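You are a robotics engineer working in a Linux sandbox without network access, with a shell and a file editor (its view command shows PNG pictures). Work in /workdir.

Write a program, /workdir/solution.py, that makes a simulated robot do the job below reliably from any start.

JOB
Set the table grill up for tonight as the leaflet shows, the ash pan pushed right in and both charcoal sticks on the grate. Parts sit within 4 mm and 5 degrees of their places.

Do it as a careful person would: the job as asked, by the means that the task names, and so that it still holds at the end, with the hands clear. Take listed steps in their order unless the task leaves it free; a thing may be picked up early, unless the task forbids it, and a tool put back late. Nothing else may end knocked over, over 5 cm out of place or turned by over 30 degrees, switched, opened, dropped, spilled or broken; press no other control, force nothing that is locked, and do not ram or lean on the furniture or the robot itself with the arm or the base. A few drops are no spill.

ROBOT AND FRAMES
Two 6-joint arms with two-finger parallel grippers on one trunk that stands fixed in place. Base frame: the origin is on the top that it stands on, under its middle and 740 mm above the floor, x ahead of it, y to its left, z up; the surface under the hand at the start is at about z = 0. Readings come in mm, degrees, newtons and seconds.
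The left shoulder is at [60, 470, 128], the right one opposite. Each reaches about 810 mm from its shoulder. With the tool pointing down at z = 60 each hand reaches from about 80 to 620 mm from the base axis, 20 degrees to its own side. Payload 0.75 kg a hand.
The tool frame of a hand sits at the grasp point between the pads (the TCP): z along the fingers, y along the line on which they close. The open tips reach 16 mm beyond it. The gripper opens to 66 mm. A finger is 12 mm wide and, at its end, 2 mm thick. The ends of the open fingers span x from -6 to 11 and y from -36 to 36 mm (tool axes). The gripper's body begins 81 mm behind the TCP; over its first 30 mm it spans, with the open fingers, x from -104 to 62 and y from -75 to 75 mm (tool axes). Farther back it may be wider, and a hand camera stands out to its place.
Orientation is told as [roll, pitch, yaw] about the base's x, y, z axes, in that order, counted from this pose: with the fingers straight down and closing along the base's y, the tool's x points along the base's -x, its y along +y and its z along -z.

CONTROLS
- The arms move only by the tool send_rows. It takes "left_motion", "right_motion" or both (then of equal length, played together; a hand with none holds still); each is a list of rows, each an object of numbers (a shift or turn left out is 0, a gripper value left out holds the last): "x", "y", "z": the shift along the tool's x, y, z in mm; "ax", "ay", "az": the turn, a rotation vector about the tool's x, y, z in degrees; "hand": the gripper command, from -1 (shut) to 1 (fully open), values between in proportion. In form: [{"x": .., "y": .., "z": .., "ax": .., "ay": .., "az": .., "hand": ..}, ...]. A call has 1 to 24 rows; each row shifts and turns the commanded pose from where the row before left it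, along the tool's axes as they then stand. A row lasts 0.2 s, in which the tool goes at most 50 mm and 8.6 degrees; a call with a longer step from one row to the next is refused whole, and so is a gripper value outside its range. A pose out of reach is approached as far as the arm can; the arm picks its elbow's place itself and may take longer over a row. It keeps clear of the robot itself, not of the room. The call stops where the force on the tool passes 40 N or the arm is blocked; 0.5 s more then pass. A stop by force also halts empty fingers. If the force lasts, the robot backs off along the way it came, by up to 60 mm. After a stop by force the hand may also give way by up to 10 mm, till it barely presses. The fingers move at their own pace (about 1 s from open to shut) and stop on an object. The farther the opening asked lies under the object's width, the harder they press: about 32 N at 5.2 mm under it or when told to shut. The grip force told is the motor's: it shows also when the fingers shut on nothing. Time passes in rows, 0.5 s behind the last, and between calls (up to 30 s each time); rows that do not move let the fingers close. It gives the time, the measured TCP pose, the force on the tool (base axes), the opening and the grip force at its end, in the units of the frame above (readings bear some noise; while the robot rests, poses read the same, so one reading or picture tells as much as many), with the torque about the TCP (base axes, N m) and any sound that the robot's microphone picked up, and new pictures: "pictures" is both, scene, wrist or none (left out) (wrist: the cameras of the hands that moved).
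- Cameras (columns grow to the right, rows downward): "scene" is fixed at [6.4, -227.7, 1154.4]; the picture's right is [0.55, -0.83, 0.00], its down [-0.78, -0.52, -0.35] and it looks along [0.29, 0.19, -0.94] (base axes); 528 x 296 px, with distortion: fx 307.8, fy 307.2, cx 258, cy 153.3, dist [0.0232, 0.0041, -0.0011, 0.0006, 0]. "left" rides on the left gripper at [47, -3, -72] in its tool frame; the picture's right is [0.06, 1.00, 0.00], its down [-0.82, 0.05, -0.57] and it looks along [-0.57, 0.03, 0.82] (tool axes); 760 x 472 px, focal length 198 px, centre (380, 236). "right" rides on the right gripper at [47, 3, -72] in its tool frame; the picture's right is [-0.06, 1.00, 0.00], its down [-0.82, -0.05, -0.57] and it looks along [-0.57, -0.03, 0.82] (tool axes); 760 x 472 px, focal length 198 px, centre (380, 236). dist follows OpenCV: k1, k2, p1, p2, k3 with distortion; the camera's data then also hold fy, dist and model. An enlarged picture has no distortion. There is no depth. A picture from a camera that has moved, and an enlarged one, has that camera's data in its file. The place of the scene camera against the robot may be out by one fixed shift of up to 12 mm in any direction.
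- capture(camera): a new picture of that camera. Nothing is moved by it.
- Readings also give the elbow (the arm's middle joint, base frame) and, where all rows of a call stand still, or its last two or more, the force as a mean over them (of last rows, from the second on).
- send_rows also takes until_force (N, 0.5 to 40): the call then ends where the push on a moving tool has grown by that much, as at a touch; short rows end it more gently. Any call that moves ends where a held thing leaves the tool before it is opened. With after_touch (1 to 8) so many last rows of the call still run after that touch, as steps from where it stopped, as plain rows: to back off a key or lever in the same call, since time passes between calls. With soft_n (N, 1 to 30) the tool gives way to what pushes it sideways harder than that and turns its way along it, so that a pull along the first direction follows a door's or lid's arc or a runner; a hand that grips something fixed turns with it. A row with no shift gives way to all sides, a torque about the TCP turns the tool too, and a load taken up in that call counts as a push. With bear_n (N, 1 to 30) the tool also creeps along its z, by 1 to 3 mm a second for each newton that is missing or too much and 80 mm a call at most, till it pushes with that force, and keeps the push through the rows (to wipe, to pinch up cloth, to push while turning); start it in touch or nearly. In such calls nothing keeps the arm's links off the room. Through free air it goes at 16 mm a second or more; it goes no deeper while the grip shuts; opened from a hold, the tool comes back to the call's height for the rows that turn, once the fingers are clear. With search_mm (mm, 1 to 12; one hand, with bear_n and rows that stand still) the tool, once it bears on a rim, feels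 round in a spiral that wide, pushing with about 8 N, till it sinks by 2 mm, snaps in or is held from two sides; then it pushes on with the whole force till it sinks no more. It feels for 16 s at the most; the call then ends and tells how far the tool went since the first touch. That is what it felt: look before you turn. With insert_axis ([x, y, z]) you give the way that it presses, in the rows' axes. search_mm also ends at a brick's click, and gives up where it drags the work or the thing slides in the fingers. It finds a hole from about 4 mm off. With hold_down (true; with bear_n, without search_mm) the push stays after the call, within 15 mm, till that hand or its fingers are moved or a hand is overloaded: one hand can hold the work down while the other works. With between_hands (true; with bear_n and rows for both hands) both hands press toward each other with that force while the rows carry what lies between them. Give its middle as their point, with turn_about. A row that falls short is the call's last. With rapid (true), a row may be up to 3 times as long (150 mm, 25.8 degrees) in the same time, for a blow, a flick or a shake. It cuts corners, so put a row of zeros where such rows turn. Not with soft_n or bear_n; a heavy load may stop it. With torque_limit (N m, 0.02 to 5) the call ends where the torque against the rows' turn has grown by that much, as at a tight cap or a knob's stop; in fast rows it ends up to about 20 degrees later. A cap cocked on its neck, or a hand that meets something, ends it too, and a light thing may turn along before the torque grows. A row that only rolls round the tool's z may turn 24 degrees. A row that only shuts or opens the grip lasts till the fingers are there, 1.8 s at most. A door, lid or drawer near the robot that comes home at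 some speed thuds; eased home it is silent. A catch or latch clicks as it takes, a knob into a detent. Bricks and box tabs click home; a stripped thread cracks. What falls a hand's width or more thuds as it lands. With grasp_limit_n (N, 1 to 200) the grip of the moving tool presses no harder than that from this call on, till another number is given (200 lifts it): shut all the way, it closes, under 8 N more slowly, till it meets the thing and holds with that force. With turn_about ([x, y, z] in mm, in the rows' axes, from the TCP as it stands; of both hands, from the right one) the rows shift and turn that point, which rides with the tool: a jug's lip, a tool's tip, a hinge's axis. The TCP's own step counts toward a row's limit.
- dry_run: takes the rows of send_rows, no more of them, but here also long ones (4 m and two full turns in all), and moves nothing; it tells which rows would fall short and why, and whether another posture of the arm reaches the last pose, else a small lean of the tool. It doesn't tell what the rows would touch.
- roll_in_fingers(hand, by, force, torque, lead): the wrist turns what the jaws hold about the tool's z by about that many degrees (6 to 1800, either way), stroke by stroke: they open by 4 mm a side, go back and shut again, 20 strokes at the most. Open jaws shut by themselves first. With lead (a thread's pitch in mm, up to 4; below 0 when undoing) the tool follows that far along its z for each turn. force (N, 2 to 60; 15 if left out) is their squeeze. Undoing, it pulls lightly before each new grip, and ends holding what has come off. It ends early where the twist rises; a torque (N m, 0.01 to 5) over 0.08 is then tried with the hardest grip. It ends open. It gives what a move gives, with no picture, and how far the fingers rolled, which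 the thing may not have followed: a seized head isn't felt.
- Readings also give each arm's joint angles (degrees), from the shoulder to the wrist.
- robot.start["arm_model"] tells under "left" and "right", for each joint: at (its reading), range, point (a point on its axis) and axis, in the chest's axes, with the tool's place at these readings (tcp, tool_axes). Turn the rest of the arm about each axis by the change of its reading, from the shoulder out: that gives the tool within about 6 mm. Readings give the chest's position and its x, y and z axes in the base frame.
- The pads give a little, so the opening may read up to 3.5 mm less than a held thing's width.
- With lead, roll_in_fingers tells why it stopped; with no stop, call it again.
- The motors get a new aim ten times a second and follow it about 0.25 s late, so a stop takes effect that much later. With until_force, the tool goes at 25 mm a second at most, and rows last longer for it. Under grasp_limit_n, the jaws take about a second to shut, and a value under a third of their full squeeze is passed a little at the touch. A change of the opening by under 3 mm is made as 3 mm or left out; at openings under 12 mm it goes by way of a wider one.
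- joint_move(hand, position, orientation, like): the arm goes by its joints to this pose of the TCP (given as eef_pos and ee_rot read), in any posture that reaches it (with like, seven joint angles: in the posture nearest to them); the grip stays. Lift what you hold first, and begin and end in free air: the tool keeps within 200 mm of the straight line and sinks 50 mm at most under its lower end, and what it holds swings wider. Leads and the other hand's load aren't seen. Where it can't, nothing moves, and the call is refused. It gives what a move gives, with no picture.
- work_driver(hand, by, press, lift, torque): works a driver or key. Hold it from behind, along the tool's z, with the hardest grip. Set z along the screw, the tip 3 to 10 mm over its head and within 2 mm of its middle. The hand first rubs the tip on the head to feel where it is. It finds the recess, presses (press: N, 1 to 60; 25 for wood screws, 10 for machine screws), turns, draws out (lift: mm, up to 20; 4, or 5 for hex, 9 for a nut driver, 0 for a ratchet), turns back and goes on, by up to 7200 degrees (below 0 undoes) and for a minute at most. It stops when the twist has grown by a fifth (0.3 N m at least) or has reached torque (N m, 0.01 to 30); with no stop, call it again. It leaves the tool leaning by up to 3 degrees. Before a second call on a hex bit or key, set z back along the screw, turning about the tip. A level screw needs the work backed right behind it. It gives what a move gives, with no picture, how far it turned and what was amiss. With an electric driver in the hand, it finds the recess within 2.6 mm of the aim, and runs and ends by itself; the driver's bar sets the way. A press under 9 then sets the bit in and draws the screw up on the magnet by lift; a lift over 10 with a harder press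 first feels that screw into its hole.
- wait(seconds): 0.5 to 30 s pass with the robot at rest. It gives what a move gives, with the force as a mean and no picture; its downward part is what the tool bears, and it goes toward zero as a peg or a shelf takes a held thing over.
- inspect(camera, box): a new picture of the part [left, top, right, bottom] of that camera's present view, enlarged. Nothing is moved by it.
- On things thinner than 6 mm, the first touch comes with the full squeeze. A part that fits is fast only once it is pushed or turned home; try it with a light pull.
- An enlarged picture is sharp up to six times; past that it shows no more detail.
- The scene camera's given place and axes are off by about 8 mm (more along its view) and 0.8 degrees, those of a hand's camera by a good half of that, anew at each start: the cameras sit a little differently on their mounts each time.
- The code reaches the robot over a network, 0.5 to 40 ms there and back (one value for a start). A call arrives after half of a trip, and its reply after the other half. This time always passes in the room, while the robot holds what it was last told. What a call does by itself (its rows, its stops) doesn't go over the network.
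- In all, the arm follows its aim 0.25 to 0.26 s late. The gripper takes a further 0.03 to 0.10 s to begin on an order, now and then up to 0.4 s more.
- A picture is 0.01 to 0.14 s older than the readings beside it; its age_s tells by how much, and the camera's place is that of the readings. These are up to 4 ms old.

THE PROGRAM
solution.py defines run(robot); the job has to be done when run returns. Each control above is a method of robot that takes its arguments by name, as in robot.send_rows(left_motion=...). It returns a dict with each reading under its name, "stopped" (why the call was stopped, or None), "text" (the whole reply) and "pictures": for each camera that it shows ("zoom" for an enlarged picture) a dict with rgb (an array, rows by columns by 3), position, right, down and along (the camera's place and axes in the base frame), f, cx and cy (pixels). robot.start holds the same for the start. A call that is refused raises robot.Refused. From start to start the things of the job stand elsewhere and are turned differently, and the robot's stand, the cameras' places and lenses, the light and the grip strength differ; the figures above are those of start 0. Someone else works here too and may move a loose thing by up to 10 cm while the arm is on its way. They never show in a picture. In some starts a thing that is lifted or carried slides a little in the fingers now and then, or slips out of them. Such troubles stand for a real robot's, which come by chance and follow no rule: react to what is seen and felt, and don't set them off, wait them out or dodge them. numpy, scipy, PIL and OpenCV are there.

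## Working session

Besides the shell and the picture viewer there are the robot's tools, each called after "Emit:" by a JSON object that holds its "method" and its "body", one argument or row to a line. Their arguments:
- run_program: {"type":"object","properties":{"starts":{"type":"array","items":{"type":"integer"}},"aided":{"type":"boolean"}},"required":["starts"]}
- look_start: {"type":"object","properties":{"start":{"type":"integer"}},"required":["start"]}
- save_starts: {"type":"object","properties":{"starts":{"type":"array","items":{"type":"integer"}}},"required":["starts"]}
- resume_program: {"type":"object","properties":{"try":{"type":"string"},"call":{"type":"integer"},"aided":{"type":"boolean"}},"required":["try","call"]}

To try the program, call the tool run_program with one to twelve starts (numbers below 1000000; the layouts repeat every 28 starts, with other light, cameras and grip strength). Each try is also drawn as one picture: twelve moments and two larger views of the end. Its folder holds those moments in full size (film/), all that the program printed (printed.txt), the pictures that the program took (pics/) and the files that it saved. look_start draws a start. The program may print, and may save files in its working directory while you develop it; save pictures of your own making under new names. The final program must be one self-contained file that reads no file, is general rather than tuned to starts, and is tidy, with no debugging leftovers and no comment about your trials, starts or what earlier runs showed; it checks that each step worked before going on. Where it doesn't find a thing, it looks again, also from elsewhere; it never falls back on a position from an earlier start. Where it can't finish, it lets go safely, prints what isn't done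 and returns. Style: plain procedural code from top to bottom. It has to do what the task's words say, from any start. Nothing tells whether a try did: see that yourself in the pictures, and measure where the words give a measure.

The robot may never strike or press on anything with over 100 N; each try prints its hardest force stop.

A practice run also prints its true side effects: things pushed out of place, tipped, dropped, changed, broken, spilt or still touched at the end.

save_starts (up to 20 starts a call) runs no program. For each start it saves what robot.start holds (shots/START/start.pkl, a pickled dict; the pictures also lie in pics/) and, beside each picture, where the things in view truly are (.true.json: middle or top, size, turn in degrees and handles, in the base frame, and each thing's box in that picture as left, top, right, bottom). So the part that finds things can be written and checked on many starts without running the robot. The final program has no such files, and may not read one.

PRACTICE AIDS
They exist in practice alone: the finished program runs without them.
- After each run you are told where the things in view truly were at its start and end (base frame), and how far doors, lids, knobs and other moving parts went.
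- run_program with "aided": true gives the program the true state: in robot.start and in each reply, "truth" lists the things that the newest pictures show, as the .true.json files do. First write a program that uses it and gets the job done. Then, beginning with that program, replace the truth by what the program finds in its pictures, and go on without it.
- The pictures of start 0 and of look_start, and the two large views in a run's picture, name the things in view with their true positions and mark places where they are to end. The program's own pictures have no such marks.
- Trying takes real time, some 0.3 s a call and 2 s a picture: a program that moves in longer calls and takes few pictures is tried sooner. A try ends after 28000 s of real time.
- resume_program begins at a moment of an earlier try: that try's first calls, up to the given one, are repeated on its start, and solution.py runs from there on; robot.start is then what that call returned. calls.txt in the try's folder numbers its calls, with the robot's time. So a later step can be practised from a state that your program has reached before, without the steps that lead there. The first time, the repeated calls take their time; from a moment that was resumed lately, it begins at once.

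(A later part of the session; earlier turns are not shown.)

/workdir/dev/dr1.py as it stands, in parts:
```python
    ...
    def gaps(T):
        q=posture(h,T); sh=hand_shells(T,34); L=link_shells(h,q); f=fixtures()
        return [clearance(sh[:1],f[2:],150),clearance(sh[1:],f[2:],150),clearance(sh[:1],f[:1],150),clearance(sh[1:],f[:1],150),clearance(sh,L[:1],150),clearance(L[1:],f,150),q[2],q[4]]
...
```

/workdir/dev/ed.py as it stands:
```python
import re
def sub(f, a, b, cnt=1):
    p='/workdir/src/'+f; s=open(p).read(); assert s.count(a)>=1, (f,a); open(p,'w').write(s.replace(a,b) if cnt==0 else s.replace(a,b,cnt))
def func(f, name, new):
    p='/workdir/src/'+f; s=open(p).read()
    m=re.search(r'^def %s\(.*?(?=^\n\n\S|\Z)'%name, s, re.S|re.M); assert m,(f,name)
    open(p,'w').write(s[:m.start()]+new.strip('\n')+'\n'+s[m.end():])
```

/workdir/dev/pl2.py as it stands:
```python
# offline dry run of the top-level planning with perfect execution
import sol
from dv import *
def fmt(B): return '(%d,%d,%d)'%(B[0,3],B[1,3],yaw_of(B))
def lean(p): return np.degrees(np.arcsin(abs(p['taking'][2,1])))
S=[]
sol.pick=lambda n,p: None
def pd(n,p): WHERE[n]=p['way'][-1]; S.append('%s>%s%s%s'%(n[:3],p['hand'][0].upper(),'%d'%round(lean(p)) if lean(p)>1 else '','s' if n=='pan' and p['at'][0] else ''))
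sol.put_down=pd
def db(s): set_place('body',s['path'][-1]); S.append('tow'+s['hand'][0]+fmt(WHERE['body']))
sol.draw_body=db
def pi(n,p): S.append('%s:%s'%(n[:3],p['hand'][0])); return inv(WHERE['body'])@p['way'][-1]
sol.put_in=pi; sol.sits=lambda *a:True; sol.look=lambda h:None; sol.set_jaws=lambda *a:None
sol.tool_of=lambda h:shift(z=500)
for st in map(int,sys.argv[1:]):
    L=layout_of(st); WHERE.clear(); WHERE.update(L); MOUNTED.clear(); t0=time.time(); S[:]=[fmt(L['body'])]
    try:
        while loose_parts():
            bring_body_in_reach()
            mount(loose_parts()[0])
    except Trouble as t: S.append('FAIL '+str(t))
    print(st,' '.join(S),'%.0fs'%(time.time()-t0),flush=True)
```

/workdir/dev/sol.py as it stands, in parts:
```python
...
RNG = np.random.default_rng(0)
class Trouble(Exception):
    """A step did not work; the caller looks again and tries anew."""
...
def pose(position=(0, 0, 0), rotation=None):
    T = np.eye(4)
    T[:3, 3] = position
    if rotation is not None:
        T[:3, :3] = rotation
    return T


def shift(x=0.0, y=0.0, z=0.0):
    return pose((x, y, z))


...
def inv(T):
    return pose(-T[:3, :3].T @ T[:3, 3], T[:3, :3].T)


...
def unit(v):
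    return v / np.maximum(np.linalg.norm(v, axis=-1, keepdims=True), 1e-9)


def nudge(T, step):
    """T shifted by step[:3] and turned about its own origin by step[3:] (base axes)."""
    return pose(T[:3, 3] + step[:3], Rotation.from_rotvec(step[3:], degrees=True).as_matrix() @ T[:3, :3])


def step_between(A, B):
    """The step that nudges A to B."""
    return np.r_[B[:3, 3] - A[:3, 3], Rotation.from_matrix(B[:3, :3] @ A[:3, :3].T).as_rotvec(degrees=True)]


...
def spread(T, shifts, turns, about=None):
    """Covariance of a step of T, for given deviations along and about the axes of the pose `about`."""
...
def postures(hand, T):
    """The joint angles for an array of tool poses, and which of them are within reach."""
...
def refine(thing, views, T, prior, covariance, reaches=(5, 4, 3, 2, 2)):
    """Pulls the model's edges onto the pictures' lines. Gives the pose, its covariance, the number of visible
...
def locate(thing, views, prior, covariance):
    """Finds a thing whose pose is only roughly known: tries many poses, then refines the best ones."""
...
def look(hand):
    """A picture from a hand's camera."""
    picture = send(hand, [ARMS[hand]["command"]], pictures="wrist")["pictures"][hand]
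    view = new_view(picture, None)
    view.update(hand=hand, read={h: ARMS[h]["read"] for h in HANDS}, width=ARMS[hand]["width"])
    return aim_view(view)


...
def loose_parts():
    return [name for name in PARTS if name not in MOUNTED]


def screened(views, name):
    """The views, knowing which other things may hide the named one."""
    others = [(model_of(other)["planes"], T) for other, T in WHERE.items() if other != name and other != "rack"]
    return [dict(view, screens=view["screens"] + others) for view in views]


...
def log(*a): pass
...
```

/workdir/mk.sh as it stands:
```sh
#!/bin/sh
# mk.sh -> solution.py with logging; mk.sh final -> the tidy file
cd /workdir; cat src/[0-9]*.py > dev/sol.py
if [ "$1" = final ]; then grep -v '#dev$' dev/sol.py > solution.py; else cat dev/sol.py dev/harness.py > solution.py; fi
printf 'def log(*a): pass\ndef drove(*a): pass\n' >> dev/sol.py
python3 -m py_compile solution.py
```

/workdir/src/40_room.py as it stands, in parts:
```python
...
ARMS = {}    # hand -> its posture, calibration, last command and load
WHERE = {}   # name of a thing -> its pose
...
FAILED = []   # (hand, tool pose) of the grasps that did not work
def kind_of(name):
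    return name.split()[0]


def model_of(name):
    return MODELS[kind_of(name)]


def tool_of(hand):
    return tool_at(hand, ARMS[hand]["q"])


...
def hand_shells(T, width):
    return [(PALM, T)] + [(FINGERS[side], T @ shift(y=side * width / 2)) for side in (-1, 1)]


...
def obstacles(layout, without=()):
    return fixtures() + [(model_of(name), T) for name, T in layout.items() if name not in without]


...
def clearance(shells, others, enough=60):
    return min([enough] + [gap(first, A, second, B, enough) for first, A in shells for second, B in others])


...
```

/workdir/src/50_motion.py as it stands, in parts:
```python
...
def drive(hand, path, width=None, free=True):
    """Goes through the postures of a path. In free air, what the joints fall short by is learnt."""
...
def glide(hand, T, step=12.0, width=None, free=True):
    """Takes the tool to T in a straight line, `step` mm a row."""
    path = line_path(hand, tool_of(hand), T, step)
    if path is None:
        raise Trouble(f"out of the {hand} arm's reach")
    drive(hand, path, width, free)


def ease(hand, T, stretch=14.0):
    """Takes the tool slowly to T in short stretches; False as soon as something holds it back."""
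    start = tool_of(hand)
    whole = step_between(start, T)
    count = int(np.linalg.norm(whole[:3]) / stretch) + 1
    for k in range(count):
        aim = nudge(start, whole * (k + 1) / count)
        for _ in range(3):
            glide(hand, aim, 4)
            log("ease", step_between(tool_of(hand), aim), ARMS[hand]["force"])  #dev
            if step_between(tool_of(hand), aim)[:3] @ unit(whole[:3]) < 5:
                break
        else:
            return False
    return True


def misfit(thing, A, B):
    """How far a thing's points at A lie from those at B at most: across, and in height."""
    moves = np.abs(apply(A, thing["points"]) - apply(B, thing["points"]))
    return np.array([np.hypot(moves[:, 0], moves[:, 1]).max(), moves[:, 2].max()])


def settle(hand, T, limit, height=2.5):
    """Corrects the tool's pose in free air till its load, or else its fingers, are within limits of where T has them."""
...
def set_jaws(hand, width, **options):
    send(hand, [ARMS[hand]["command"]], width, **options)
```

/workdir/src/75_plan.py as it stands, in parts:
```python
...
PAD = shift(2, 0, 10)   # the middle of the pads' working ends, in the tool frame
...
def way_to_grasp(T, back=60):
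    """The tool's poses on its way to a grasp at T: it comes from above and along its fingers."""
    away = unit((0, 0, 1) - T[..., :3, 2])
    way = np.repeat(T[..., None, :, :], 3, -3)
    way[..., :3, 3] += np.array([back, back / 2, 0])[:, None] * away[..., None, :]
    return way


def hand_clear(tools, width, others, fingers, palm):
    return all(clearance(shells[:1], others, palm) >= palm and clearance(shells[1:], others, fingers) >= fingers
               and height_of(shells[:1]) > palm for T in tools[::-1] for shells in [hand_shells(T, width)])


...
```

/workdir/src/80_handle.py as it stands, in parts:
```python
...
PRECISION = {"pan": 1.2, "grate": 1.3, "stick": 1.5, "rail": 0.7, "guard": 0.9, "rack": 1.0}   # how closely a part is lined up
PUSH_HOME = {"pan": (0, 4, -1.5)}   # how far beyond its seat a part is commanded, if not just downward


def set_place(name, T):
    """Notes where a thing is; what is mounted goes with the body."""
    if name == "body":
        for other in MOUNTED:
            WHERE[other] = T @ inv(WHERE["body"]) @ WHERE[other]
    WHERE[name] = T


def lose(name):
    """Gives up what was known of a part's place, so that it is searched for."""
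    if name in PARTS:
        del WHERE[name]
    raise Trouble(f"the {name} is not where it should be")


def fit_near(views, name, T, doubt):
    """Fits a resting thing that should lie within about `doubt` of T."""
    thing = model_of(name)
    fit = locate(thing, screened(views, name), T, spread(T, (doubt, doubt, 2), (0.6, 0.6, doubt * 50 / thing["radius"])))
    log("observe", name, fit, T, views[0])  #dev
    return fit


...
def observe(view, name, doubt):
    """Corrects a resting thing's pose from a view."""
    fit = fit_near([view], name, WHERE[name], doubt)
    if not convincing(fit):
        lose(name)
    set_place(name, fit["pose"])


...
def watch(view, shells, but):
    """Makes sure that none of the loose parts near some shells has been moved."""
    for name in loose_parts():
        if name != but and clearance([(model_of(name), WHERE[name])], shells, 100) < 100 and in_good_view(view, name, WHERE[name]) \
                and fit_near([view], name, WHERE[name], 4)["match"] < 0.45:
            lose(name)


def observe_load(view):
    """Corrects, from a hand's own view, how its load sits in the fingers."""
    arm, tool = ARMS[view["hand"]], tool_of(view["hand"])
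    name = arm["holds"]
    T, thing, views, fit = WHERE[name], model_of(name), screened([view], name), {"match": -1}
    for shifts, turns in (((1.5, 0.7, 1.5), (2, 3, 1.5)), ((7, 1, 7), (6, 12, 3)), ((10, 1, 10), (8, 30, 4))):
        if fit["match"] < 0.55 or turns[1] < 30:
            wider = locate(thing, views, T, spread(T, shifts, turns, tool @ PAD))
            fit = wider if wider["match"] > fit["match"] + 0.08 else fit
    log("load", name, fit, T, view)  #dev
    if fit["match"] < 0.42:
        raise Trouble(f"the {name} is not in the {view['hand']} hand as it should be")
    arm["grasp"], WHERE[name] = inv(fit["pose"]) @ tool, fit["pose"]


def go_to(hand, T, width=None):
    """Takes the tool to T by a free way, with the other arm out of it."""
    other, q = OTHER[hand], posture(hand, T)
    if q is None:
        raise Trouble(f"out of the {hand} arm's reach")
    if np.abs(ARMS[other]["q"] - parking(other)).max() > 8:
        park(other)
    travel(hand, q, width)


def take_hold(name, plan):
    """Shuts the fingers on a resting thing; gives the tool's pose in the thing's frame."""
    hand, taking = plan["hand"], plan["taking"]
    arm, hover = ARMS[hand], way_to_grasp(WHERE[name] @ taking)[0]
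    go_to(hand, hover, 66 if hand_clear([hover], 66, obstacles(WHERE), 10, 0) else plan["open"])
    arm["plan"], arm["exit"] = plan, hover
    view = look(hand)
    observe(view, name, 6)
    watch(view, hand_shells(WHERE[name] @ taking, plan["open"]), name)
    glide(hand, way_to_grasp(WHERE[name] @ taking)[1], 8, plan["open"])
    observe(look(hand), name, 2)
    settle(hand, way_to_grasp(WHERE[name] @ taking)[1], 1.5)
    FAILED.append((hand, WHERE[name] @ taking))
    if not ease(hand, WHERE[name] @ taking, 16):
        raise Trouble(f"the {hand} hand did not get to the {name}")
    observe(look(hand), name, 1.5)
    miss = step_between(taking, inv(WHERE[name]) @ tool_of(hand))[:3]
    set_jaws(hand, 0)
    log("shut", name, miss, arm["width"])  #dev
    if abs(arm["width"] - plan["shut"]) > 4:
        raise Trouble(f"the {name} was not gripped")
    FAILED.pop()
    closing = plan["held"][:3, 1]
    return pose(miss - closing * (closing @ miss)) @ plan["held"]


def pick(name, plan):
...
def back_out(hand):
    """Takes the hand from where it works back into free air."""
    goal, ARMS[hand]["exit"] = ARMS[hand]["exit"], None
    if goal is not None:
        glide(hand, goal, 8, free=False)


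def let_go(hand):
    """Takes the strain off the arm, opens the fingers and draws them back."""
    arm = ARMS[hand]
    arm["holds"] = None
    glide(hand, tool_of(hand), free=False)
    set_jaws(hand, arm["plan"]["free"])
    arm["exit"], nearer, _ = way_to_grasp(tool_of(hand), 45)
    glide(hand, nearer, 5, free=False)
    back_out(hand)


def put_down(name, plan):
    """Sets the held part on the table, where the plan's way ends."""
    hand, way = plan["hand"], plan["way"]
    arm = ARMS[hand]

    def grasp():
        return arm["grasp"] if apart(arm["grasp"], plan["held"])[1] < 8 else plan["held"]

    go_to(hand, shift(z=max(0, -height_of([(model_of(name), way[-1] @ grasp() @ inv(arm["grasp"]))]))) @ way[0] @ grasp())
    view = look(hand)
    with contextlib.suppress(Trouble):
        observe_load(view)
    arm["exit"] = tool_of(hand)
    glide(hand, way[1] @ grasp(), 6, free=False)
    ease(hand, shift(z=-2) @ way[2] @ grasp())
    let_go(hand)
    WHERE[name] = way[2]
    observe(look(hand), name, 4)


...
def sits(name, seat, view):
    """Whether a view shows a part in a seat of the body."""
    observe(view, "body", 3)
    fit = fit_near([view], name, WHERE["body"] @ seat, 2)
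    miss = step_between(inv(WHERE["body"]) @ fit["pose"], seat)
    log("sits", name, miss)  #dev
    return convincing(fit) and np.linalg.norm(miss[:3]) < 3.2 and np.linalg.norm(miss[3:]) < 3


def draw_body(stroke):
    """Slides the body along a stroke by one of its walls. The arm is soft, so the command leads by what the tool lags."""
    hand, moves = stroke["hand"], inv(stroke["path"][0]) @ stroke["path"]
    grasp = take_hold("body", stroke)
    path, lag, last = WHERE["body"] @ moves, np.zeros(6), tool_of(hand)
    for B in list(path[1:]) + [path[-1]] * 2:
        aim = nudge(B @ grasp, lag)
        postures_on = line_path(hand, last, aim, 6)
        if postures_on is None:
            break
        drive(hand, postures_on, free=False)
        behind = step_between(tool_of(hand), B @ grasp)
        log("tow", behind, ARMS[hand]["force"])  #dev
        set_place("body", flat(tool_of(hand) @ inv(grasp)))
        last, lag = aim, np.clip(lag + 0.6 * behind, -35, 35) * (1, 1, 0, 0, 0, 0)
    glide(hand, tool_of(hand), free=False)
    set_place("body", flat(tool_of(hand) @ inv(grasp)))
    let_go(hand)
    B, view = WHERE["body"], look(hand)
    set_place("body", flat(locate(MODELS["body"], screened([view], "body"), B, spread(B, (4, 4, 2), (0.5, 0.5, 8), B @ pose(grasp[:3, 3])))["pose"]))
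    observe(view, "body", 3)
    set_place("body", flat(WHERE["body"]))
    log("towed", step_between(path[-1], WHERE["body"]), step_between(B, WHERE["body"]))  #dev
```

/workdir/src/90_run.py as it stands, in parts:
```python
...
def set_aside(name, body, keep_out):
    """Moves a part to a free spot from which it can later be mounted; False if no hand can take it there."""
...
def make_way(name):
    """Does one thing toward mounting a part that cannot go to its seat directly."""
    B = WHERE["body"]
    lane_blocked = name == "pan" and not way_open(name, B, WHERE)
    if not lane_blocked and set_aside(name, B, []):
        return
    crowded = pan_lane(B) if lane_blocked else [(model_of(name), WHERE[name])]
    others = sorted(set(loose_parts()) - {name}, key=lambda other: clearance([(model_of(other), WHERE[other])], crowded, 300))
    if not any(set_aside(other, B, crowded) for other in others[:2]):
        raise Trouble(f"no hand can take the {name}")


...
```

```bash
cd /workdir/dev && python3 - <<'EOF'
from ed import *
sub('50_motion.py','def ease(hand, T, stretch=14.0):','def ease(hand, T, stretch=14.0, free=True):')
sub('50_motion.py','            glide(hand, aim, 4)\n','            glide(hand, aim, 4, free=free)\n')
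func('80_handle.py','observe_load','''
def observe_load(view):
    """Corrects, from a hand's own view, how its load sits in the fingers; a larger slip must fit clearly better."""
    arm, tool = ARMS[view["hand"]], tool_of(view["hand"])
    name = arm["holds"]
    T, thing, views = WHERE[name], model_of(name), screened([view], name)
    fit = refine(thing, views, T, T, spread(T, (0.8, 0.4, 0.8), (0.5, 0.7, 0.5), tool @ PAD))
    for shifts, turns in (((1.5, 0.7, 1.5), (2, 3, 1.5)), ((7, 1, 7), (6, 12, 3)), ((10, 1, 10), (8, 30, 4))):
        if fit["match"] < 0.55 or turns[1] < 30:
            wider = locate(thing, views, T, spread(T, shifts, turns, tool @ PAD))
            fit = wider if wider["match"] > fit["match"] + 0.07 else fit
    log("load", name, fit, T, view)  #dev
    if fit["match"] < 0.42:
        raise Trouble(f"the {name} is not in the {view['hand']} hand as it should be")
    arm["grasp"], WHERE[name] = inv(fit["pose"]) @ tool, fit["pose"]


def observe_body(view, doubt):
    """Corrects the body's pose from a view, unless that shows too little of it to tell."""
    fit = fit_near([view], "body", WHERE["body"], doubt)
    if fit["count"] < 120:
        fit = fit_near([view], "body", WHERE["body"], 1.2)
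    if fit["match"] > 0.55:
        set_place("body", fit["pose"])
    elif fit["match"] < 0.35 or fit["count"] > 150:
        lose("body")
''')
func('80_handle.py','take_hold','''
def take_hold(name, plan):
    """Shuts the fingers on a resting thing; gives the tool's pose in the thing's frame."""
    hand, taking = plan["hand"], plan["taking"]
    arm, hover, closing = ARMS[hand], way_to_grasp(WHERE[name] @ taking)[0], plan["held"][:3, 1]
    go_to(hand, hover, 66 if hand_clear([hover], 66, obstacles(WHERE), 10, 0) else plan["open"])
    arm["plan"], arm["exit"] = plan, hover
    view = look(hand)
    observe(view, name, 6)
    watch(view, hand_shells(WHERE[name] @ taking, plan["open"]), name)
    glide(hand, way_to_grasp(WHERE[name] @ taking)[1], 8, plan["open"])
    observe(look(hand), name, 2)
    settle(hand, way_to_grasp(WHERE[name] @ taking)[1], 1.5)
    FAILED.append((hand, WHERE[name] @ taking))
    if not ease(hand, WHERE[name] @ taking, 16):
        raise Trouble(f"the {hand} hand did not get to the {name}")
    observe(look(hand), name, 1.5)
    settle(hand, WHERE[name] @ taking, 1.8, 1.5)
    miss = step_between(taking, inv(WHERE[name]) @ tool_of(hand))[:3]
    set_jaws(hand, 0)
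    log("shut", name, miss, arm["width"])  #dev
    if abs(arm["width"] - plan["shut"]) > 2.5:
        raise Trouble(f"the {name} was not gripped")
    FAILED.pop()
    return pose(miss - closing * (closing @ miss)) @ plan["held"]
''')
func('80_handle.py','let_go','''
def let_go(hand):
    """Takes the strain off the arm, opens the fingers, a little higher up if they are hemmed in, and draws them back."""
    arm = ARMS[hand]
    glide(hand, tool_of(hand), free=False)
    for _ in range(3):
        set_jaws(hand, arm["plan"]["free"])
        if arm["width"] > arm["plan"]["free"] - 3.5:
            break
        log("hemmed", arm["width"])  #dev
        set_jaws(hand, 0)
        glide(hand, shift(z=2.5) @ tool_of(hand), free=False)
    arm["holds"] = None
    arm["exit"], nearer, _ = way_to_grasp(tool_of(hand), 45)
    glide(hand, nearer, 5)
    back_out(hand)
''')
sub('80_handle.py','''        glide(hand, goal, 8, free=False)''','''        glide(hand, goal, 8)''')
sub('80_handle.py','''    glide(hand, way[1] @ grasp(), 6, free=False)
    ease(hand, shift(z=-2) @ way[2] @ grasp())''','''    glide(hand, way[1] @ grasp(), 6)
    ease(hand, shift(z=-2) @ way[2] @ grasp(), free=False)''')
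func('80_handle.py','put_in','''
def aim_load(hand, place, offset=(0, 0, 0, 0, 0, 0)):
    """The tool's pose that has its load at a place in the body's frame, or by an offset beside it."""
    return WHERE["body"] @ nudge(place, np.asarray(offset, float)) @ ARMS[hand]["grasp"]


def look_at_both(hand, doubt):
    view = look(hand)
    observe_load(view)
    observe_body(view, doubt)
    return view


def advance(hand, before, place):
    """Takes a load from one place of its way in to the next; where it catches, it is tried a little to the side."""
    name = ARMS[hand]["holds"]
    across = np.cross(unit(place[:3, 3] - before[:3, 3]), (1, 0, 0))
    for k, (x, other) in enumerate(SIDESTEPS):
        offset = np.r_[(x, 0, 0) - other * across, 0, 0, 0]
        if k:
            glide(hand, aim_load(hand, before, offset), 5)
            look_at_both(hand, 3)
            settle(hand, aim_load(hand, before, offset), PRECISION[kind_of(name)])
        if ease(hand, aim_load(hand, place, offset), 22):
            look_at_both(hand, 1.5)
            settle(hand, aim_load(hand, place), PRECISION[kind_of(name)], 1.8)
            log("settled", name, step_between(tool_of(hand), aim_load(hand, place)))  #dev
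            return
        log("caught", name, k)  #dev
    raise Trouble(f"the {name} caught on its way in")


def put_in(name, plan):
    """Takes the held part along the plan's way to its seat, guided by pictures of both it and the body."""
    hand, kind, way = plan["hand"], kind_of(name), inv(WHERE["body"]) @ plan["way"]
    thing, seat, offset = model_of(name), way[-1], np.zeros(6)
    go_to(hand, aim_load(hand, way[0]))
    watch(look_at_both(hand, 5), [(thing, WHERE[name])], name)
    tools = np.array([aim_load(hand, place) for place in way])
    if not postures(hand, tools)[1].all() or not hand_clear(tools, plan["shut"], obstacles(WHERE, [name]), -2, 2):
        raise Trouble(f"the {name} sits badly in the fingers")
    glide(hand, tools[0])
    ARMS[hand]["exit"] = tools[0]
    for before, place in zip(way, way[1:-1]):
        advance(hand, before, place)
    for attempt in range(8):
        ease(hand, aim_load(hand, shift(*PUSH_HOME.get(kind, (0, 0, -2))) @ seat, offset), 30, False)
        look_at_both(hand, 1.5)
        place = inv(WHERE["body"]) @ WHERE[name]
        miss = step_between(place, seat)
        log("down", name, miss, misfit(thing, place, seat))  #dev
        if np.linalg.norm(miss[:2]) < (1.6 if attempt < 3 else 2.4) and misfit(thing, place, seat)[1] < 4:
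            let_go(hand)
            return seat
        offset = np.clip(0.5 * offset + 0.7 * miss + (attempt > 0) * RNG.normal(size=6) * (0.8, 0.6, 0, 0, 0, 0.2), -3, 3) * (1, 1, 0, 0, 0, 0.5)
        glide(hand, aim_load(hand, way[-2], offset), 4)
    raise Trouble(f"the {name} did not go into its seat")
''')
sub('80_handle.py','''    observe(view, "body", 3)
    fit = fit_near([view], name''','''    observe_body(view, 3)
    fit = fit_near([view], name''')
sub('80_handle.py','''# how far beyond its seat a part is commanded, if not just downward
''','''# how far beyond its seat a part is commanded, if not just downward
SIDESTEPS = ((0, 0), (0, 3), (0, -3), (3, 0), (-3, 0), (0, 6), (0, -6))
''')
sub('80_handle.py','''        drive(hand, postures_on, free=False)
        behind''','''        try:
            drive(hand, postures_on, free=False)
        except Trouble:
            break
        behind''')
sub('90_run.py','''    others = sorted(set(loose_parts()) - {name}, key=lambda other: clearance([(model_of(other), WHERE[other])], crowded, 300))
    if not any(set_aside(other, B, crowded) for other in others[:2]):''','''    gaps = sorted((clearance([(model_of(other), WHERE[other])], crowded, 300), other) for other in loose_parts() if other != name)
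    if not any(set_aside(other, B, crowded) for room, other in gaps[:3] if room < 110):''')
EOF
cd /workdir && ./mk.sh && python3 -c "
import numpy as np
print(np.cross((0,1,0),(1,0,0)), np.cross((0,0,-1),(1,0,0)))"; cd dev; export OMP_NUM_THREADS=1 OPENBLAS_NUM_THREADS=1; (python3 pl2.py $(seq 0 13) > /tmp/p1.txt & python3 pl2.py $(seq 14 27) > /tmp/p2.txt; wait); cat /tmp/p1.txt /tmp/p2.txt | cut -c1-250
```

```text
[ 0  0 -1] [ 0 -1  0]
0 (182,87,-92) sti>R rai>R towl(205,-16,-62) towr(209,-42,-58) pan>Rs pan:r gra:l sti:r sti:r rai:r rai:r gua:r rac:l 13s
1 (241,20,122) pan>R pan:l gra:l sti:r sti:r rai:l rai:r gua:r rac:l 1s
2 (556,-102,29) rai>R5 towr(447,-93,1) towr(343,-42,26) pan:r gra:l sti:r sti:r rai:r rai:r gua:r rac>L rac:r 4s
3 (499,115,177) sti>R rai>L towl(389,28,179) towl(314,15,-159) pan>R pan:l gra:l sti:r sti:r rai:l rai:r gua:r rac:l 5s
4 (578,-90,152) towr(457,-94,172) towr(352,-69,-159) pan>R5 pan:l gra:l sti:r sti:r rai:r rai:r gua:r rac:l 4s
5 (297,-35,-28) sti>R pan>R10 pan:r gra:l sti:r sti:r rai:r rai:r gua>R gua:l rac:l 1s
6 (213,34,155) pan>Rs pan:l gra:l sti:r sti:r rai:r rai:r gua:r rac:l 1s
7 (391,-74,-11) pan>Rs pan:r gra>L gra:r sti:r sti:r rai:r rai:r gua>R gua:r rac>L rac:r 1s
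8 (409,6,117) rai>R towl(280,-5,133) pan>Rs pan:l gra:l sti:r sti:r rai:r rai:r gua:r rac:l 4s
9 (514,-64,25) towr(390,-53,5) towr(365,-46,1) pan>Rs pan:r gra:l sti:r sti:r rai:r rai:r gua:r rac:l 4s
10 (344,89,-86) pan>R pan:l gra:l sti:l sti:r rai:r rai:r gua:r rac:l 1s
11 (389,-17,179) pan>R pan:l gra:l sti:r sti:r rai:r rai:r gua:r rac:l 1s
12 (243,-79,127) pan>Rs pan:l gra>L gra:r sti:r sti:r rai:r rai:r gua:r rac:l 1s
13 (408,32,-1) sti>R pan:r gra:l sti:r sti>R sti:l rai:r rai>R rai:l gua>R15 gua:l rac:l 2s
14 (385,172,-91) pan:l gra:l sti:l sti>R sti:l rai:l rai>L20 rai:l gua:l rac:l 2s
15 (267,97,-5) sti>R pan:r gra:l sti:r sti:r rai:r rai>R15 rai:l gua>R gua:l rac:l 2s
16 (470,16,173) sti>R towl(394,11,-165) pan>R pan:l gra:l sti:r sti>R sti:l rai>R25 rai:r rai:r gua:r rac:l 4s
17 (603,203,-154) rai>L towl(483,211,-174) pan:l gra:l sti:l sti>R sti:l rai:l rai:l gua>R15 gua:l rac:l 4s
18 (429,213,146) pan:l gra:l sti:l sti>R sti:l rai:l rai>R rai:l gua>R25 gua:l rac:l 1s
19 (389,-56,-21) sti>R pan>Rs pan:r gra>L gra:r sti:r sti:r rai:r rai:r gua>R5 gua:l rac>L rac:r 2s
20 (320,-54,-6) pan>Rs pan:r gra:l sti:r sti:r rai:r rai:r gua>R5 gua:r rac>L rac:l 1s
21 (490,-132,-168) towr(431,-144,-167) pan>Rs pan:l gra>L gra:r sti:r sti:r rai:r rai:r gua:r rac>L rac:r 4s
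22 (475,102,83) pan>R rai>R rai>R gua>R towl(374,4,85) towr(294,-42,55) pan:r gra:l sti:r sti:r rai:r rai:r gua:r rac:l 4s
23 (220,-21,23) pan>Rs pan:r gra:l sti:r sti:r rai>R15 rai:r rai:r gua>R5 gua:r rac:l 1s
24 (222,-29,98) towr(172,-16,73) pan>R pan:r gra:l sti:r sti:r rai:r rai:r gua>R gua:l rac:l 4s
25 (438,214,-170) pan:l gra:l sti:l sti>R sti:l rai:l rai:l gua>R gua:l rac:l 1s
26 (374,-89,-28) sti>R pan>R5 pan:r gra>L gra:r sti:r sti:r rai:r rai>R20 rai:r gua>R gua:l rac>L rac:r 2s
27 (395,-59,-4) pan>R pan:r gra>L gra:r sti:r sti:r rai:r rai:r gua:r rac:l 1s
```

```bash
cd /workdir/dev && python3 - <<'EOF'
from ed import *
sub('80_handle.py','''    arm = ARMS[hand]
    glide(hand, tool_of(hand), free=False)
    for _ in range(3):''','''    arm = ARMS[hand]
    arm["holds"] = None
    glide(hand, tool_of(hand), free=False)
    for _ in range(3):''')
sub('80_handle.py','''    arm["holds"] = None
    arm["exit"], nearer''','''    arm["exit"], nearer''')
EOF
cd /workdir && ./mk.sh
```

```text
(no output)
```

Emit:
{"method": "run_program", "body": {
  "starts": [100,101,102,103,104,105,106,107,108,109,110,111],
  "aided": true
}}

```text
start 100: the program did not end by itself; ended at 117 s after 42 calls; force stops 0; side effects: none; picture: runs/022_start100/film.png
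truly, at the start (base frame, mm): table grill body middle [470.0, 16.0, 73.0], turned 173.0 degrees; ash pan middle [242.0, -286.0, 17.0], turned -70.0 degrees; fire grate middle [476.0, 336.0, 20.0], turned -86.0 degrees; charcoal stick middle [259.0, -58.0, 16.0], turned -40.0 degrees; steel rail middle [681.0, -209.0, 7.0], turned 99.0 degrees; charcoal stick middle [396.0, -518.0, 16.0], turned 53.0 degrees; steel rail middle [388.0, -210.0, 7.0], turned -94.0 degrees; wind guard middle [534.0, -310.0, 30.0], turned -93.0 degrees; grill rack middle [159.0, 211.0, 12.0], turned 98.0 degrees
truly, at the end (base frame, mm): table grill body middle [470.0, 16.0, 73.0], turned 173.0 degrees; ash pan middle [242.0, -286.0, 17.0], turned -70.0 degrees; fire grate middle [476.0, 336.0, 20.0], turned -86.0 degrees; charcoal stick middle [259.0, -58.0, 16.0], turned -40.0 degrees; steel rail middle [681.0, -209.0, 7.0], turned 99.0 degrees; charcoal stick middle [396.0, -518.0, 16.0], turned 53.0 degrees; steel rail middle [388.0, -210.0, 7.0], turned -94.0 degrees; wind guard middle [534.0, -310.0, 30.0], turned -93.0 degrees; grill rack middle [159.0, 211.0, 12.0], turned 98.0 degrees

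start 101: the program ran to its end; ended at 2587 s after 1280 calls; force stops 0; side effects: none; picture: runs/022_start101/film.png
truly, at the start (base frame, mm): table grill body middle [603.0, 203.0, 73.0], turned -154.0 degrees; ash pan middle [222.0, -98.0, 17.0], turned -77.0 degrees; fire grate middle [457.0, 484.0, 20.0], turned -69.0 degrees; charcoal stick middle [253.0, 16.0, 16.0], turned -87.0 degrees; steel rail middle [374.0, 196.0, 7.0], turned -98.0 degrees; charcoal stick middle [432.0, -264.0, 16.0], turned -117.0 degrees; steel rail middle [466.0, -52.0, 7.0], turned -86.0 degrees; wind guard middle [590.0, -95.0, 30.0], turned -88.0 degrees; grill rack middle [172.0, 180.0, 12.0], turned -81.0 degrees
truly, at the end (base frame, mm): table grill body middle [462.0, 191.0, 73.0], turned -156.0 degrees; ash pan middle [450.0, 221.0, 45.0], turned -156.0 degrees; steel rail middle [482.0, 158.0, 128.0], turned -156.0 degrees; steel rail middle [448.0, 226.0, 124.0], turned 24.0 degrees; wind guard middle [480.0, 151.0, 155.0], turned -157.0 degrees; grill rack middle [362.0, 402.0, 12.0], turned -131.0 degrees
Trying again: the stick 1 is not where it should be.
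Trying again: the guard did not go into its seat.
Trying again: the guard sits badly in the fingers.
Trying again: the guard did not go into its seat.
Trying again: the right arm was stopped in row 22 (right hand): the arm was blocked (upper arm on something outside); the commanded pose is now the measured one.
Trying again: the guard did not go into its seat.
Trying again: the body is not where it should be.
Trying again: the body is not where it should be.
Trying again: the body is not where it should be.
Trying again: the body is not where it should be.
Trying again: the rack did not go into its seat.
Trying again: the body is not where it should be.
Trying again: the body is not where it should be.
Trying again: the body is not where it should be.
Not done: rack.

start 102: the simulator could not run this start; take another

start 103: the program ran to its end; ended at 2325 s after 1194 calls; force stops 6, the hardest at 48 N; side effects: none; picture: runs/022_start103/film.png
truly, at the start (base frame, mm): table grill body middle [389.0, -56.0, 73.0], turned -21.0 degrees; ash pan middle [285.0, -424.0, 17.0], turned -88.0 degrees; fire grate middle [468.0, 195.0, 20.0], turned -81.0 degrees; charcoal stick middle [279.0, -244.0, 16.0], turned 144.0 degrees; steel rail middle [641.0, -284.0, 7.0], turned 93.0 degrees; charcoal stick middle [527.0, -589.0, 16.0], turned -26.0 degrees; steel rail middle [421.0, -371.0, 7.0], turned 76.0 degrees; wind guard middle [550.0, -349.0, 30.0], turned -89.0 degrees; grill rack middle [206.0, 250.0, 12.0], turned -139.0 degrees
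truly, at the end (base frame, mm): table grill body middle [387.0, -26.0, 73.0], turned -5.0 degrees; ash pan middle [383.0, -59.0, 45.0], turned -6.0 degrees; fire grate middle [386.0, -28.0, 78.0], turned 175.0 degrees; charcoal stick middle [331.0, -24.0, 82.0], turned -5.0 degrees; steel rail middle [383.0, -63.0, 124.0], turned -5.0 degrees; charcoal stick middle [440.0, -35.0, 82.0], turned -5.0 degrees; steel rail middle [380.0, 19.0, 108.0], turned -6.0 degrees; wind guard middle [366.0, 122.0, 30.0], turned 22.0 degrees; grill rack middle [206.0, 250.0, 12.0], turned -139.0 degrees
Trying again: the guard did not go into its seat.
Trying again: the guard did not go into its seat.
Trying again: the guard did not go into its seat.
Trying again: the guard did not go into its seat.
Trying again: the left arm was stopped in row 8 (left hand): the force on the tool passed its limit at 40 N (the readings are from after the stop); the commanded pose is now the measured one.
Trying again: the left arm was stopped in row 6 (left hand): the force on the tool passed its limit at 48 N (the readings are from after the stop); the commanded pose is now the measured one.
Trying again: the guard did not go into its seat.
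Trying again: the guard did not go into its seat.
Trying again: the left arm was stopped in row 8 (left hand): the force on the tool passed its limit at 40 N (the readings are from after the stop); the commanded pose is now the measured one.
Trying again: the guard did not go into its seat.
Trying again: the guard did not go into its seat.
Trying again: the left arm was stopped in row 6 (left hand): the force on the tool passed its limit at 40 N (the readings are from after the stop); the commanded pose is now the measured one.
Trying again: the left arm was stopped in row 11 (left hand): the force on the tool passed its limit at 40 N (the readings are from after the stop); the commanded pose is now the measured one.
Trying again: the left arm was stopped in row 5 (left hand): the force on the tool passed its limit at 40 N (the readings are from after the stop); the commanded pose is now the measured one.
Not done: guard, rack.

start 104: the program did not end by itself; ended at 115 s after 43 calls; force stops 0; side effects: none; picture: runs/022_start104/film.png
truly, at the start (base frame, mm): table grill body middle [320.0, -54.0, 73.0], turned -6.0 degrees; ash pan middle [222.0, -344.0, 17.0], turned -87.0 degrees; fire grate middle [438.0, 233.0, 20.0], turned -97.0 degrees; charcoal stick middle [97.0, -119.0, 16.0], turned -78.0 degrees; steel rail middle [447.0, -319.0, 7.0], turned 92.0 degrees; charcoal stick middle [263.0, -513.0, 16.0], turned 145.0 degrees; steel rail middle [383.0, -369.0, 7.0], turned -78.0 degrees; wind guard middle [580.0, -235.0, 30.0], turned -100.0 degrees; grill rack middle [225.0, 243.0, 12.0], turned 53.0 degrees
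truly, at the end (base frame, mm): table grill body middle [320.0, -54.0, 73.0], turned -6.0 degrees; ash pan middle [222.0, -344.0, 17.0], turned -87.0 degrees; fire grate middle [438.0, 233.0, 20.0], turned -97.0 degrees; charcoal stick middle [97.0, -119.0, 16.0], turned -78.0 degrees; steel rail middle [447.0, -319.0, 7.0], turned 92.0 degrees; charcoal stick middle [263.0, -513.0, 16.0], turned 145.0 degrees; steel rail middle [383.0, -369.0, 7.0], turned -78.0 degrees; wind guard middle [580.0, -235.0, 30.0], turned -100.0 degrees; grill rack middle [225.0, 243.0, 12.0], turned 53.0 degrees

start 105: the program ran to its end; ended at 1211 s after 612 calls; force stops 5, the hardest at 40 N; side effects: none; picture: runs/022_start105/film.png
truly, at the start (base frame, mm): table grill body middle [490.0, -132.0, 73.0], turned -168.0 degrees; ash pan middle [260.0, -405.0, 17.0], turned -72.0 degrees; fire grate middle [442.0, 177.0, 20.0], turned -86.0 degrees; charcoal stick middle [212.0, -205.0, 16.0], turned -90.0 degrees; steel rail middle [223.0, -48.0, 7.0], turned -158.0 degrees; charcoal stick middle [377.0, -583.0, 16.0], turned -81.0 degrees; steel rail middle [406.0, -397.0, 7.0], turned -86.0 degrees; wind guard middle [539.0, -402.0, 30.0], turned -76.0 degrees; grill rack middle [204.0, 165.0, 12.0], turned 47.0 degrees; leaflet middle [627.0, 287.0, 133.0], turned -90.0 degrees
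truly, at the end (base frame, mm): table grill body middle [432.0, -154.0, 73.0], turned -171.0 degrees; ash pan middle [428.0, -123.0, 45.0], turned -171.0 degrees; fire grate middle [431.0, -154.0, 78.0], turned 9.0 degrees; charcoal stick middle [376.0, -163.0, 82.0], turned -171.0 degrees; steel rail middle [436.0, -190.0, 124.0], turned -172.0 degrees; charcoal stick middle [486.0, -146.0, 82.0], turned 8.0 degrees; steel rail middle [426.0, -118.0, 124.0], turned 8.0 degrees; wind guard middle [437.0, -197.0, 155.0], turned -171.0 degrees; grill rack middle [427.0, -121.0, 131.0], turned -172.0 degrees
Trying again: the right arm was stopped in row 10 (right hand): the force on the tool passed its limit at 40 N (the readings are from after the stop); the commanded pose is now the measured one.
Trying again: the right arm was stopped in row 3 (right hand): the force on the tool passed its limit at 40 N (the readings are from after the stop); the commanded pose is now the measured one.
Trying again: the right arm was stopped in row 6 (right hand): the force on the tool passed its limit at 40 N (the readings are from after the stop); the commanded pose is now the measured one.
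Trying again: the right arm was stopped in row 3 (right hand): the force on the tool passed its limit at 40 N (the readings are from after the stop); the commanded pose is now the measured one.
Trying again: the right arm was stopped in row 8 (right hand): the force on the tool passed its limit at 40 N (the readings are from after the stop); the commanded pose is now the measured one.
Trying again: the right arm was stopped in row 5 (right hand): the held thing left the tool; the commanded pose is now the measured one.
Trying again: the rail 1 did not go into its seat.
The grill is set up.

start 106: the program ran to its end; ended at 2092 s after 1005 calls; force stops 0; side effects: none; picture: runs/022_start106/film.png
truly, at the start (base frame, mm): table grill body middle [475.0, 102.0, 73.0], turned 83.0 degrees; ash pan middle [156.0, -202.0, 17.0], turned -104.0 degrees; fire grate middle [397.0, 369.0, 20.0], turned 90.0 degrees; charcoal stick middle [110.0, 31.0, 16.0], turned -125.0 degrees; steel rail middle [284.0, -175.0, 7.0], turned 96.0 degrees; charcoal stick middle [343.0, -373.0, 16.0], turned 148.0 degrees; steel rail middle [421.0, -172.0, 7.0], turned -87.0 degrees; wind guard middle [515.0, -190.0, 30.0], turned -101.0 degrees; grill rack middle [169.0, 275.0, 12.0], turned -57.0 degrees; leaflet middle [566.0, 467.0, 133.0], turned -88.0 degrees
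truly, at the end (base frame, mm): table grill body middle [327.0, -34.0, 73.0], turned 48.0 degrees; ash pan middle [351.0, -56.0, 45.0], turned 48.0 degrees; fire grate middle [326.0, -35.0, 78.0], turned 48.0 degrees; charcoal stick middle [290.0, -76.0, 82.0], turned -132.0 degrees; steel rail middle [355.0, -58.0, 124.0], turned 48.0 degrees; charcoal stick middle [364.0, 8.0, 82.0], turned -132.0 degrees; steel rail middle [299.0, -9.0, 124.0], turned 48.0 degrees; wind guard middle [294.0, -6.0, 155.0], turned 49.0 degrees; grill rack middle [353.0, -55.0, 131.0], turned 48.0 degrees; leaflet middle [566.0, 467.0, 133.0], turned -88.0 degrees
Trying again: the left hand did not get to the body.
Trying again: the stick 2 is not in the left hand as it should be.
Trying again: the stick 2 is not in the left hand as it should be.
Trying again: the stick 2 is not in the left hand as it should be.
Trying again: the stick 2 is not in the left hand as it should be.
Trying again: the left arm was stopped in row 6 (left hand): the held thing left the tool; the commanded pose is now the measured one.
Trying again: the rack did not go into its seat.
Trying again: the rack did not go into its seat.
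The grill is set up.

start 107: the program ran to its end; ended at 2924 s after 1423 calls; force stops 0; side effects: none; picture: runs/022_start107/film.png
truly, at the start (base frame, mm): table grill body middle [220.0, -21.0, 73.0], turned 23.0 degrees; ash pan middle [240.0, -403.0, 17.0], turned -100.0 degrees; fire grate middle [481.0, 227.0, 20.0], turned -87.0 degrees; charcoal stick middle [246.0, -281.0, 16.0], turned -68.0 degrees; steel rail middle [607.0, -118.0, 7.0], turned -37.0 degrees; charcoal stick middle [200.0, -550.0, 16.0], turned 14.0 degrees; steel rail middle [413.0, -273.0, 7.0], turned -88.0 degrees; wind guard middle [626.0, -372.0, 30.0], turned -106.0 degrees; grill rack middle [222.0, 281.0, 12.0], turned 171.0 degrees; leaflet middle [669.0, 272.0, 133.0], turned -88.0 degrees
truly, at the end (base frame, mm): table grill body middle [220.0, -22.0, 73.0], turned 23.0 degrees; ash pan middle [233.0, -51.0, 45.0], turned 23.0 degrees; fire grate middle [220.0, -22.0, 78.0], turned -157.0 degrees; charcoal stick middle [169.0, -44.0, 82.0], turned 23.0 degrees; steel rail middle [204.0, 12.0, 124.0], turned 23.0 degrees; charcoal stick middle [272.0, 0.0, 82.0], turned -157.0 degrees; steel rail middle [231.0, -58.0, 128.0], turned -157.0 degrees; wind guard middle [203.0, 19.0, 155.0], turned 23.0 degrees; grill rack middle [209.0, 197.0, 12.0], turned 114.0 degrees
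Trying again: the body is not where it should be.
Trying again: the body is not where it should be.
Trying again: the rack is not where it should be.
Trying again: the body is not where it should be.
Trying again: the body is not where it should be.
Trying again: the body is not where it should be.
Trying again: the body is not where it should be.
Trying again: the rack did not go into its seat.
Trying again: the rack did not go into its seat.
Trying again: the body is not where it should be.
Trying again: the body is not where it should be.
Trying again: the body is not where it should be.
Trying again: the body is not where it should be.
Trying again: the body is not where it should be.
Not done: rack.

start 108: the program ran to its end; ended at 1000 s after 479 calls; force stops 0; side effects: none; picture: runs/022_start108/film.png
truly, at the start (base frame, mm): table grill body middle [222.0, -29.0, 73.0], turned 98.0 degrees; ash pan middle [274.0, -391.0, 17.0], turned -96.0 degrees; fire grate middle [510.0, 151.0, 20.0], turned -92.0 degrees; charcoal stick middle [295.0, -221.0, 16.0], turned -95.0 degrees; steel rail middle [243.0, -608.0, 7.0], turned -169.0 degrees; charcoal stick middle [469.0, -519.0, 16.0], turned -132.0 degrees; steel rail middle [648.0, -301.0, 7.0], turned 120.0 degrees; wind guard middle [469.0, -304.0, 30.0], turned -76.0 degrees; grill rack middle [206.0, 277.0, 12.0], turned -142.0 degrees
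truly, at the end (base frame, mm): table grill body middle [174.0, -14.0, 73.0], turned 70.0 degrees; ash pan middle [204.0, -25.0, 45.0], turned 70.0 degrees; fire grate middle [175.0, -12.0, 78.0], turned -110.0 degrees; charcoal stick middle [154.0, -64.0, 82.0], turned -110.0 degrees; steel rail middle [140.0, -2.0, 124.0], turned -110.0 degrees; charcoal stick middle [193.0, 38.0, 82.0], turned -110.0 degrees; steel rail middle [209.0, -29.0, 124.0], turned -110.0 degrees; wind guard middle [134.0, 2.0, 155.0], turned 70.0 degrees; grill rack middle [206.0, -26.0, 131.0], turned 69.0 degrees
Trying again: the guard did not go into its seat.
The grill is set up.

start 109: the program ran to its end; ended at 1229 s after 600 calls; force stops 0; side effects: none; picture: runs/022_start109/film.png
truly, at the start (base frame, mm): table grill body middle [438.0, 214.0, 73.0], turned -170.0 degrees; ash pan middle [194.0, -93.0, 17.0], turned -94.0 degrees; fire grate middle [242.0, 485.0, 20.0], turned 96.0 degrees; charcoal stick middle [203.0, 32.0, 16.0], turned -107.0 degrees; steel rail middle [414.0, -35.0, 7.0], turned -93.0 degrees; charcoal stick middle [305.0, -283.0, 16.0], turned 42.0 degrees; steel rail middle [324.0, -95.0, 7.0], turned 97.0 degrees; wind guard middle [508.0, -64.0, 30.0], turned -100.0 degrees; grill rack middle [92.0, 216.0, 12.0], turned -33.0 degrees
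truly, at the end (base frame, mm): table grill body middle [438.0, 214.0, 73.0], turned -170.0 degrees; ash pan middle [431.0, 244.0, 45.0], turned -170.0 degrees; fire grate middle [438.0, 213.0, 78.0], turned 10.0 degrees; charcoal stick middle [383.0, 203.0, 82.0], turned -170.0 degrees; steel rail middle [431.0, 250.0, 124.0], turned 10.0 degrees; charcoal stick middle [492.0, 224.0, 82.0], turned 10.0 degrees; steel rail middle [443.0, 177.0, 124.0], turned -170.0 degrees; wind guard middle [446.0, 171.0, 155.0], turned -170.0 degrees; grill rack middle [432.0, 246.0, 131.0], turned -170.0 degrees; leaflet middle [572.0, 598.0, 133.0], turned -91.0 degrees
Trying again: the left arm was stopped in row 6 (left hand): the held thing left the tool; the commanded pose is now the measured one.
Trying again: the rail 1 did not go into its seat.
Trying again: the rail 2 did not go into its seat.
The grill is set up.

start 110: the program ran to its end; ended at 1298 s after 616 calls; force stops 0; side effects: none; picture: runs/022_start110/film.png
truly, at the start (base frame, mm): table grill body middle [374.0, -89.0, 73.0], turned -28.0 degrees; ash pan middle [274.0, -395.0, 17.0], turned -93.0 degrees; fire grate middle [467.0, 227.0, 20.0], turned -104.0 degrees; charcoal stick middle [379.0, -270.0, 16.0], turned 91.0 degrees; steel rail middle [471.0, -385.0, 7.0], turned -88.0 degrees; charcoal stick middle [335.0, -501.0, 16.0], turned 80.0 degrees; steel rail middle [611.0, -131.0, 7.0], turned 112.0 degrees; wind guard middle [545.0, -385.0, 30.0], turned -93.0 degrees; grill rack middle [258.0, 261.0, 12.0], turned -2.0 degrees; leaflet middle [667.0, 279.0, 133.0], turned -88.0 degrees
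truly, at the end (base frame, mm): table grill body middle [374.0, -89.0, 73.0], turned -28.0 degrees; ash pan middle [359.0, -116.0, 45.0], turned -28.0 degrees; fire grate middle [377.0, -89.0, 78.0], turned -28.0 degrees; charcoal stick middle [327.0, -63.0, 82.0], turned 152.0 degrees; steel rail middle [393.0, -57.0, 124.0], turned 152.0 degrees; charcoal stick middle [423.0, -116.0, 82.0], turned 152.0 degrees; steel rail middle [357.0, -123.0, 124.0], turned -29.0 degrees; wind guard middle [395.0, -50.0, 155.0], turned -29.0 degrees; grill rack middle [359.0, -119.0, 131.0], turned -28.0 degrees
Trying again: the rail 1 did not go into its seat.
Trying again: the right arm was stopped in row 6 (right hand): the held thing left the tool; the commanded pose is now the measured one.
Trying again: the left arm was stopped in row 1 (left hand): the held thing left the tool; the commanded pose is now the measured one.
The grill is set up.

start 111: the simulator could not run this start; take another
```

```bash
cd /workdir; for s in 100 104; do cat runs/022_start$s/printed.txt | tail -5; tail -3 runs/022_start$s/log.txt; tail -3 runs/022_start$s/calls.txt | cut -c1-200; done; ls runs | grep 022; free -m; nproc; for s in 101 103 105 106 107 108 109 110; do grep cpu runs/022_start$s/log.txt; done; cat /sys/fs/cgroup/memory.max /sys/fs/cgroup/memory.peak /sys/fs/cgroup/memory.events 2>/dev/null; df -h /workdir | tail -1; du -sh runs
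```

```text
43 t117 found pan [(np.float64(1.58), array([ 240., -286.])), (np.float64(1.4), array([ 266., -277.])), (np.float64(1.09), array([732., 712.]))]
43 t117 found grate [(np.float64(1.68), array([473., 337.])), (np.float64(1.46), array([473., 344.])), (np.float64(1.4), array([475., 305.]))]
43 t117 found rack [(np.float64(1.75), array([123., 207.])), (np.float64(1.68), array([122., 208.])), (np.float64(1.65), array([121., 219.]))]
40 110.9 s send_rows
41 111.6 s send_rows
42 117.0 s send_rows
44 t115 found pan [(np.float64(1.56), array([ 223., -341.])), (np.float64(1.44), array([ 253., -338.])), (np.float64(1.28), array([ 247., -344.]))]
44 t115 found grate [(np.float64(1.75), array([429., 240.])), (np.float64(1.5), array([430., 248.])), (np.float64(1.46), array([427., 224.]))]
41 109.1 s send_rows
42 114.4 s send_rows
43 115.4 s send_rows
022_start100
022_start101
022_start102
022_start103
022_start104
022_start105
022_start106
022_start107
022_start108
022_start109
022_start110
022_start111
               total        used        free      shared  buff/cache   available
Mem:            3984         367        3427          13         421        3617
Swap:              0           0           0
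2
1280 t2587 cpu 229.38308998
1194 t2324 cpu 203.566737525
612 t1211 cpu 155.73156279999998
1005 t2092 cpu 214.592977101
1423 t2924 cpu 266.5547995
479 t999 cpu 127.51665259299999
600 t1228 cpu 143.775711496
616 t1298 cpu 153.01734316999998
/dev/vda        252G  4.6G   77G   6% /
3.1G	runs
```

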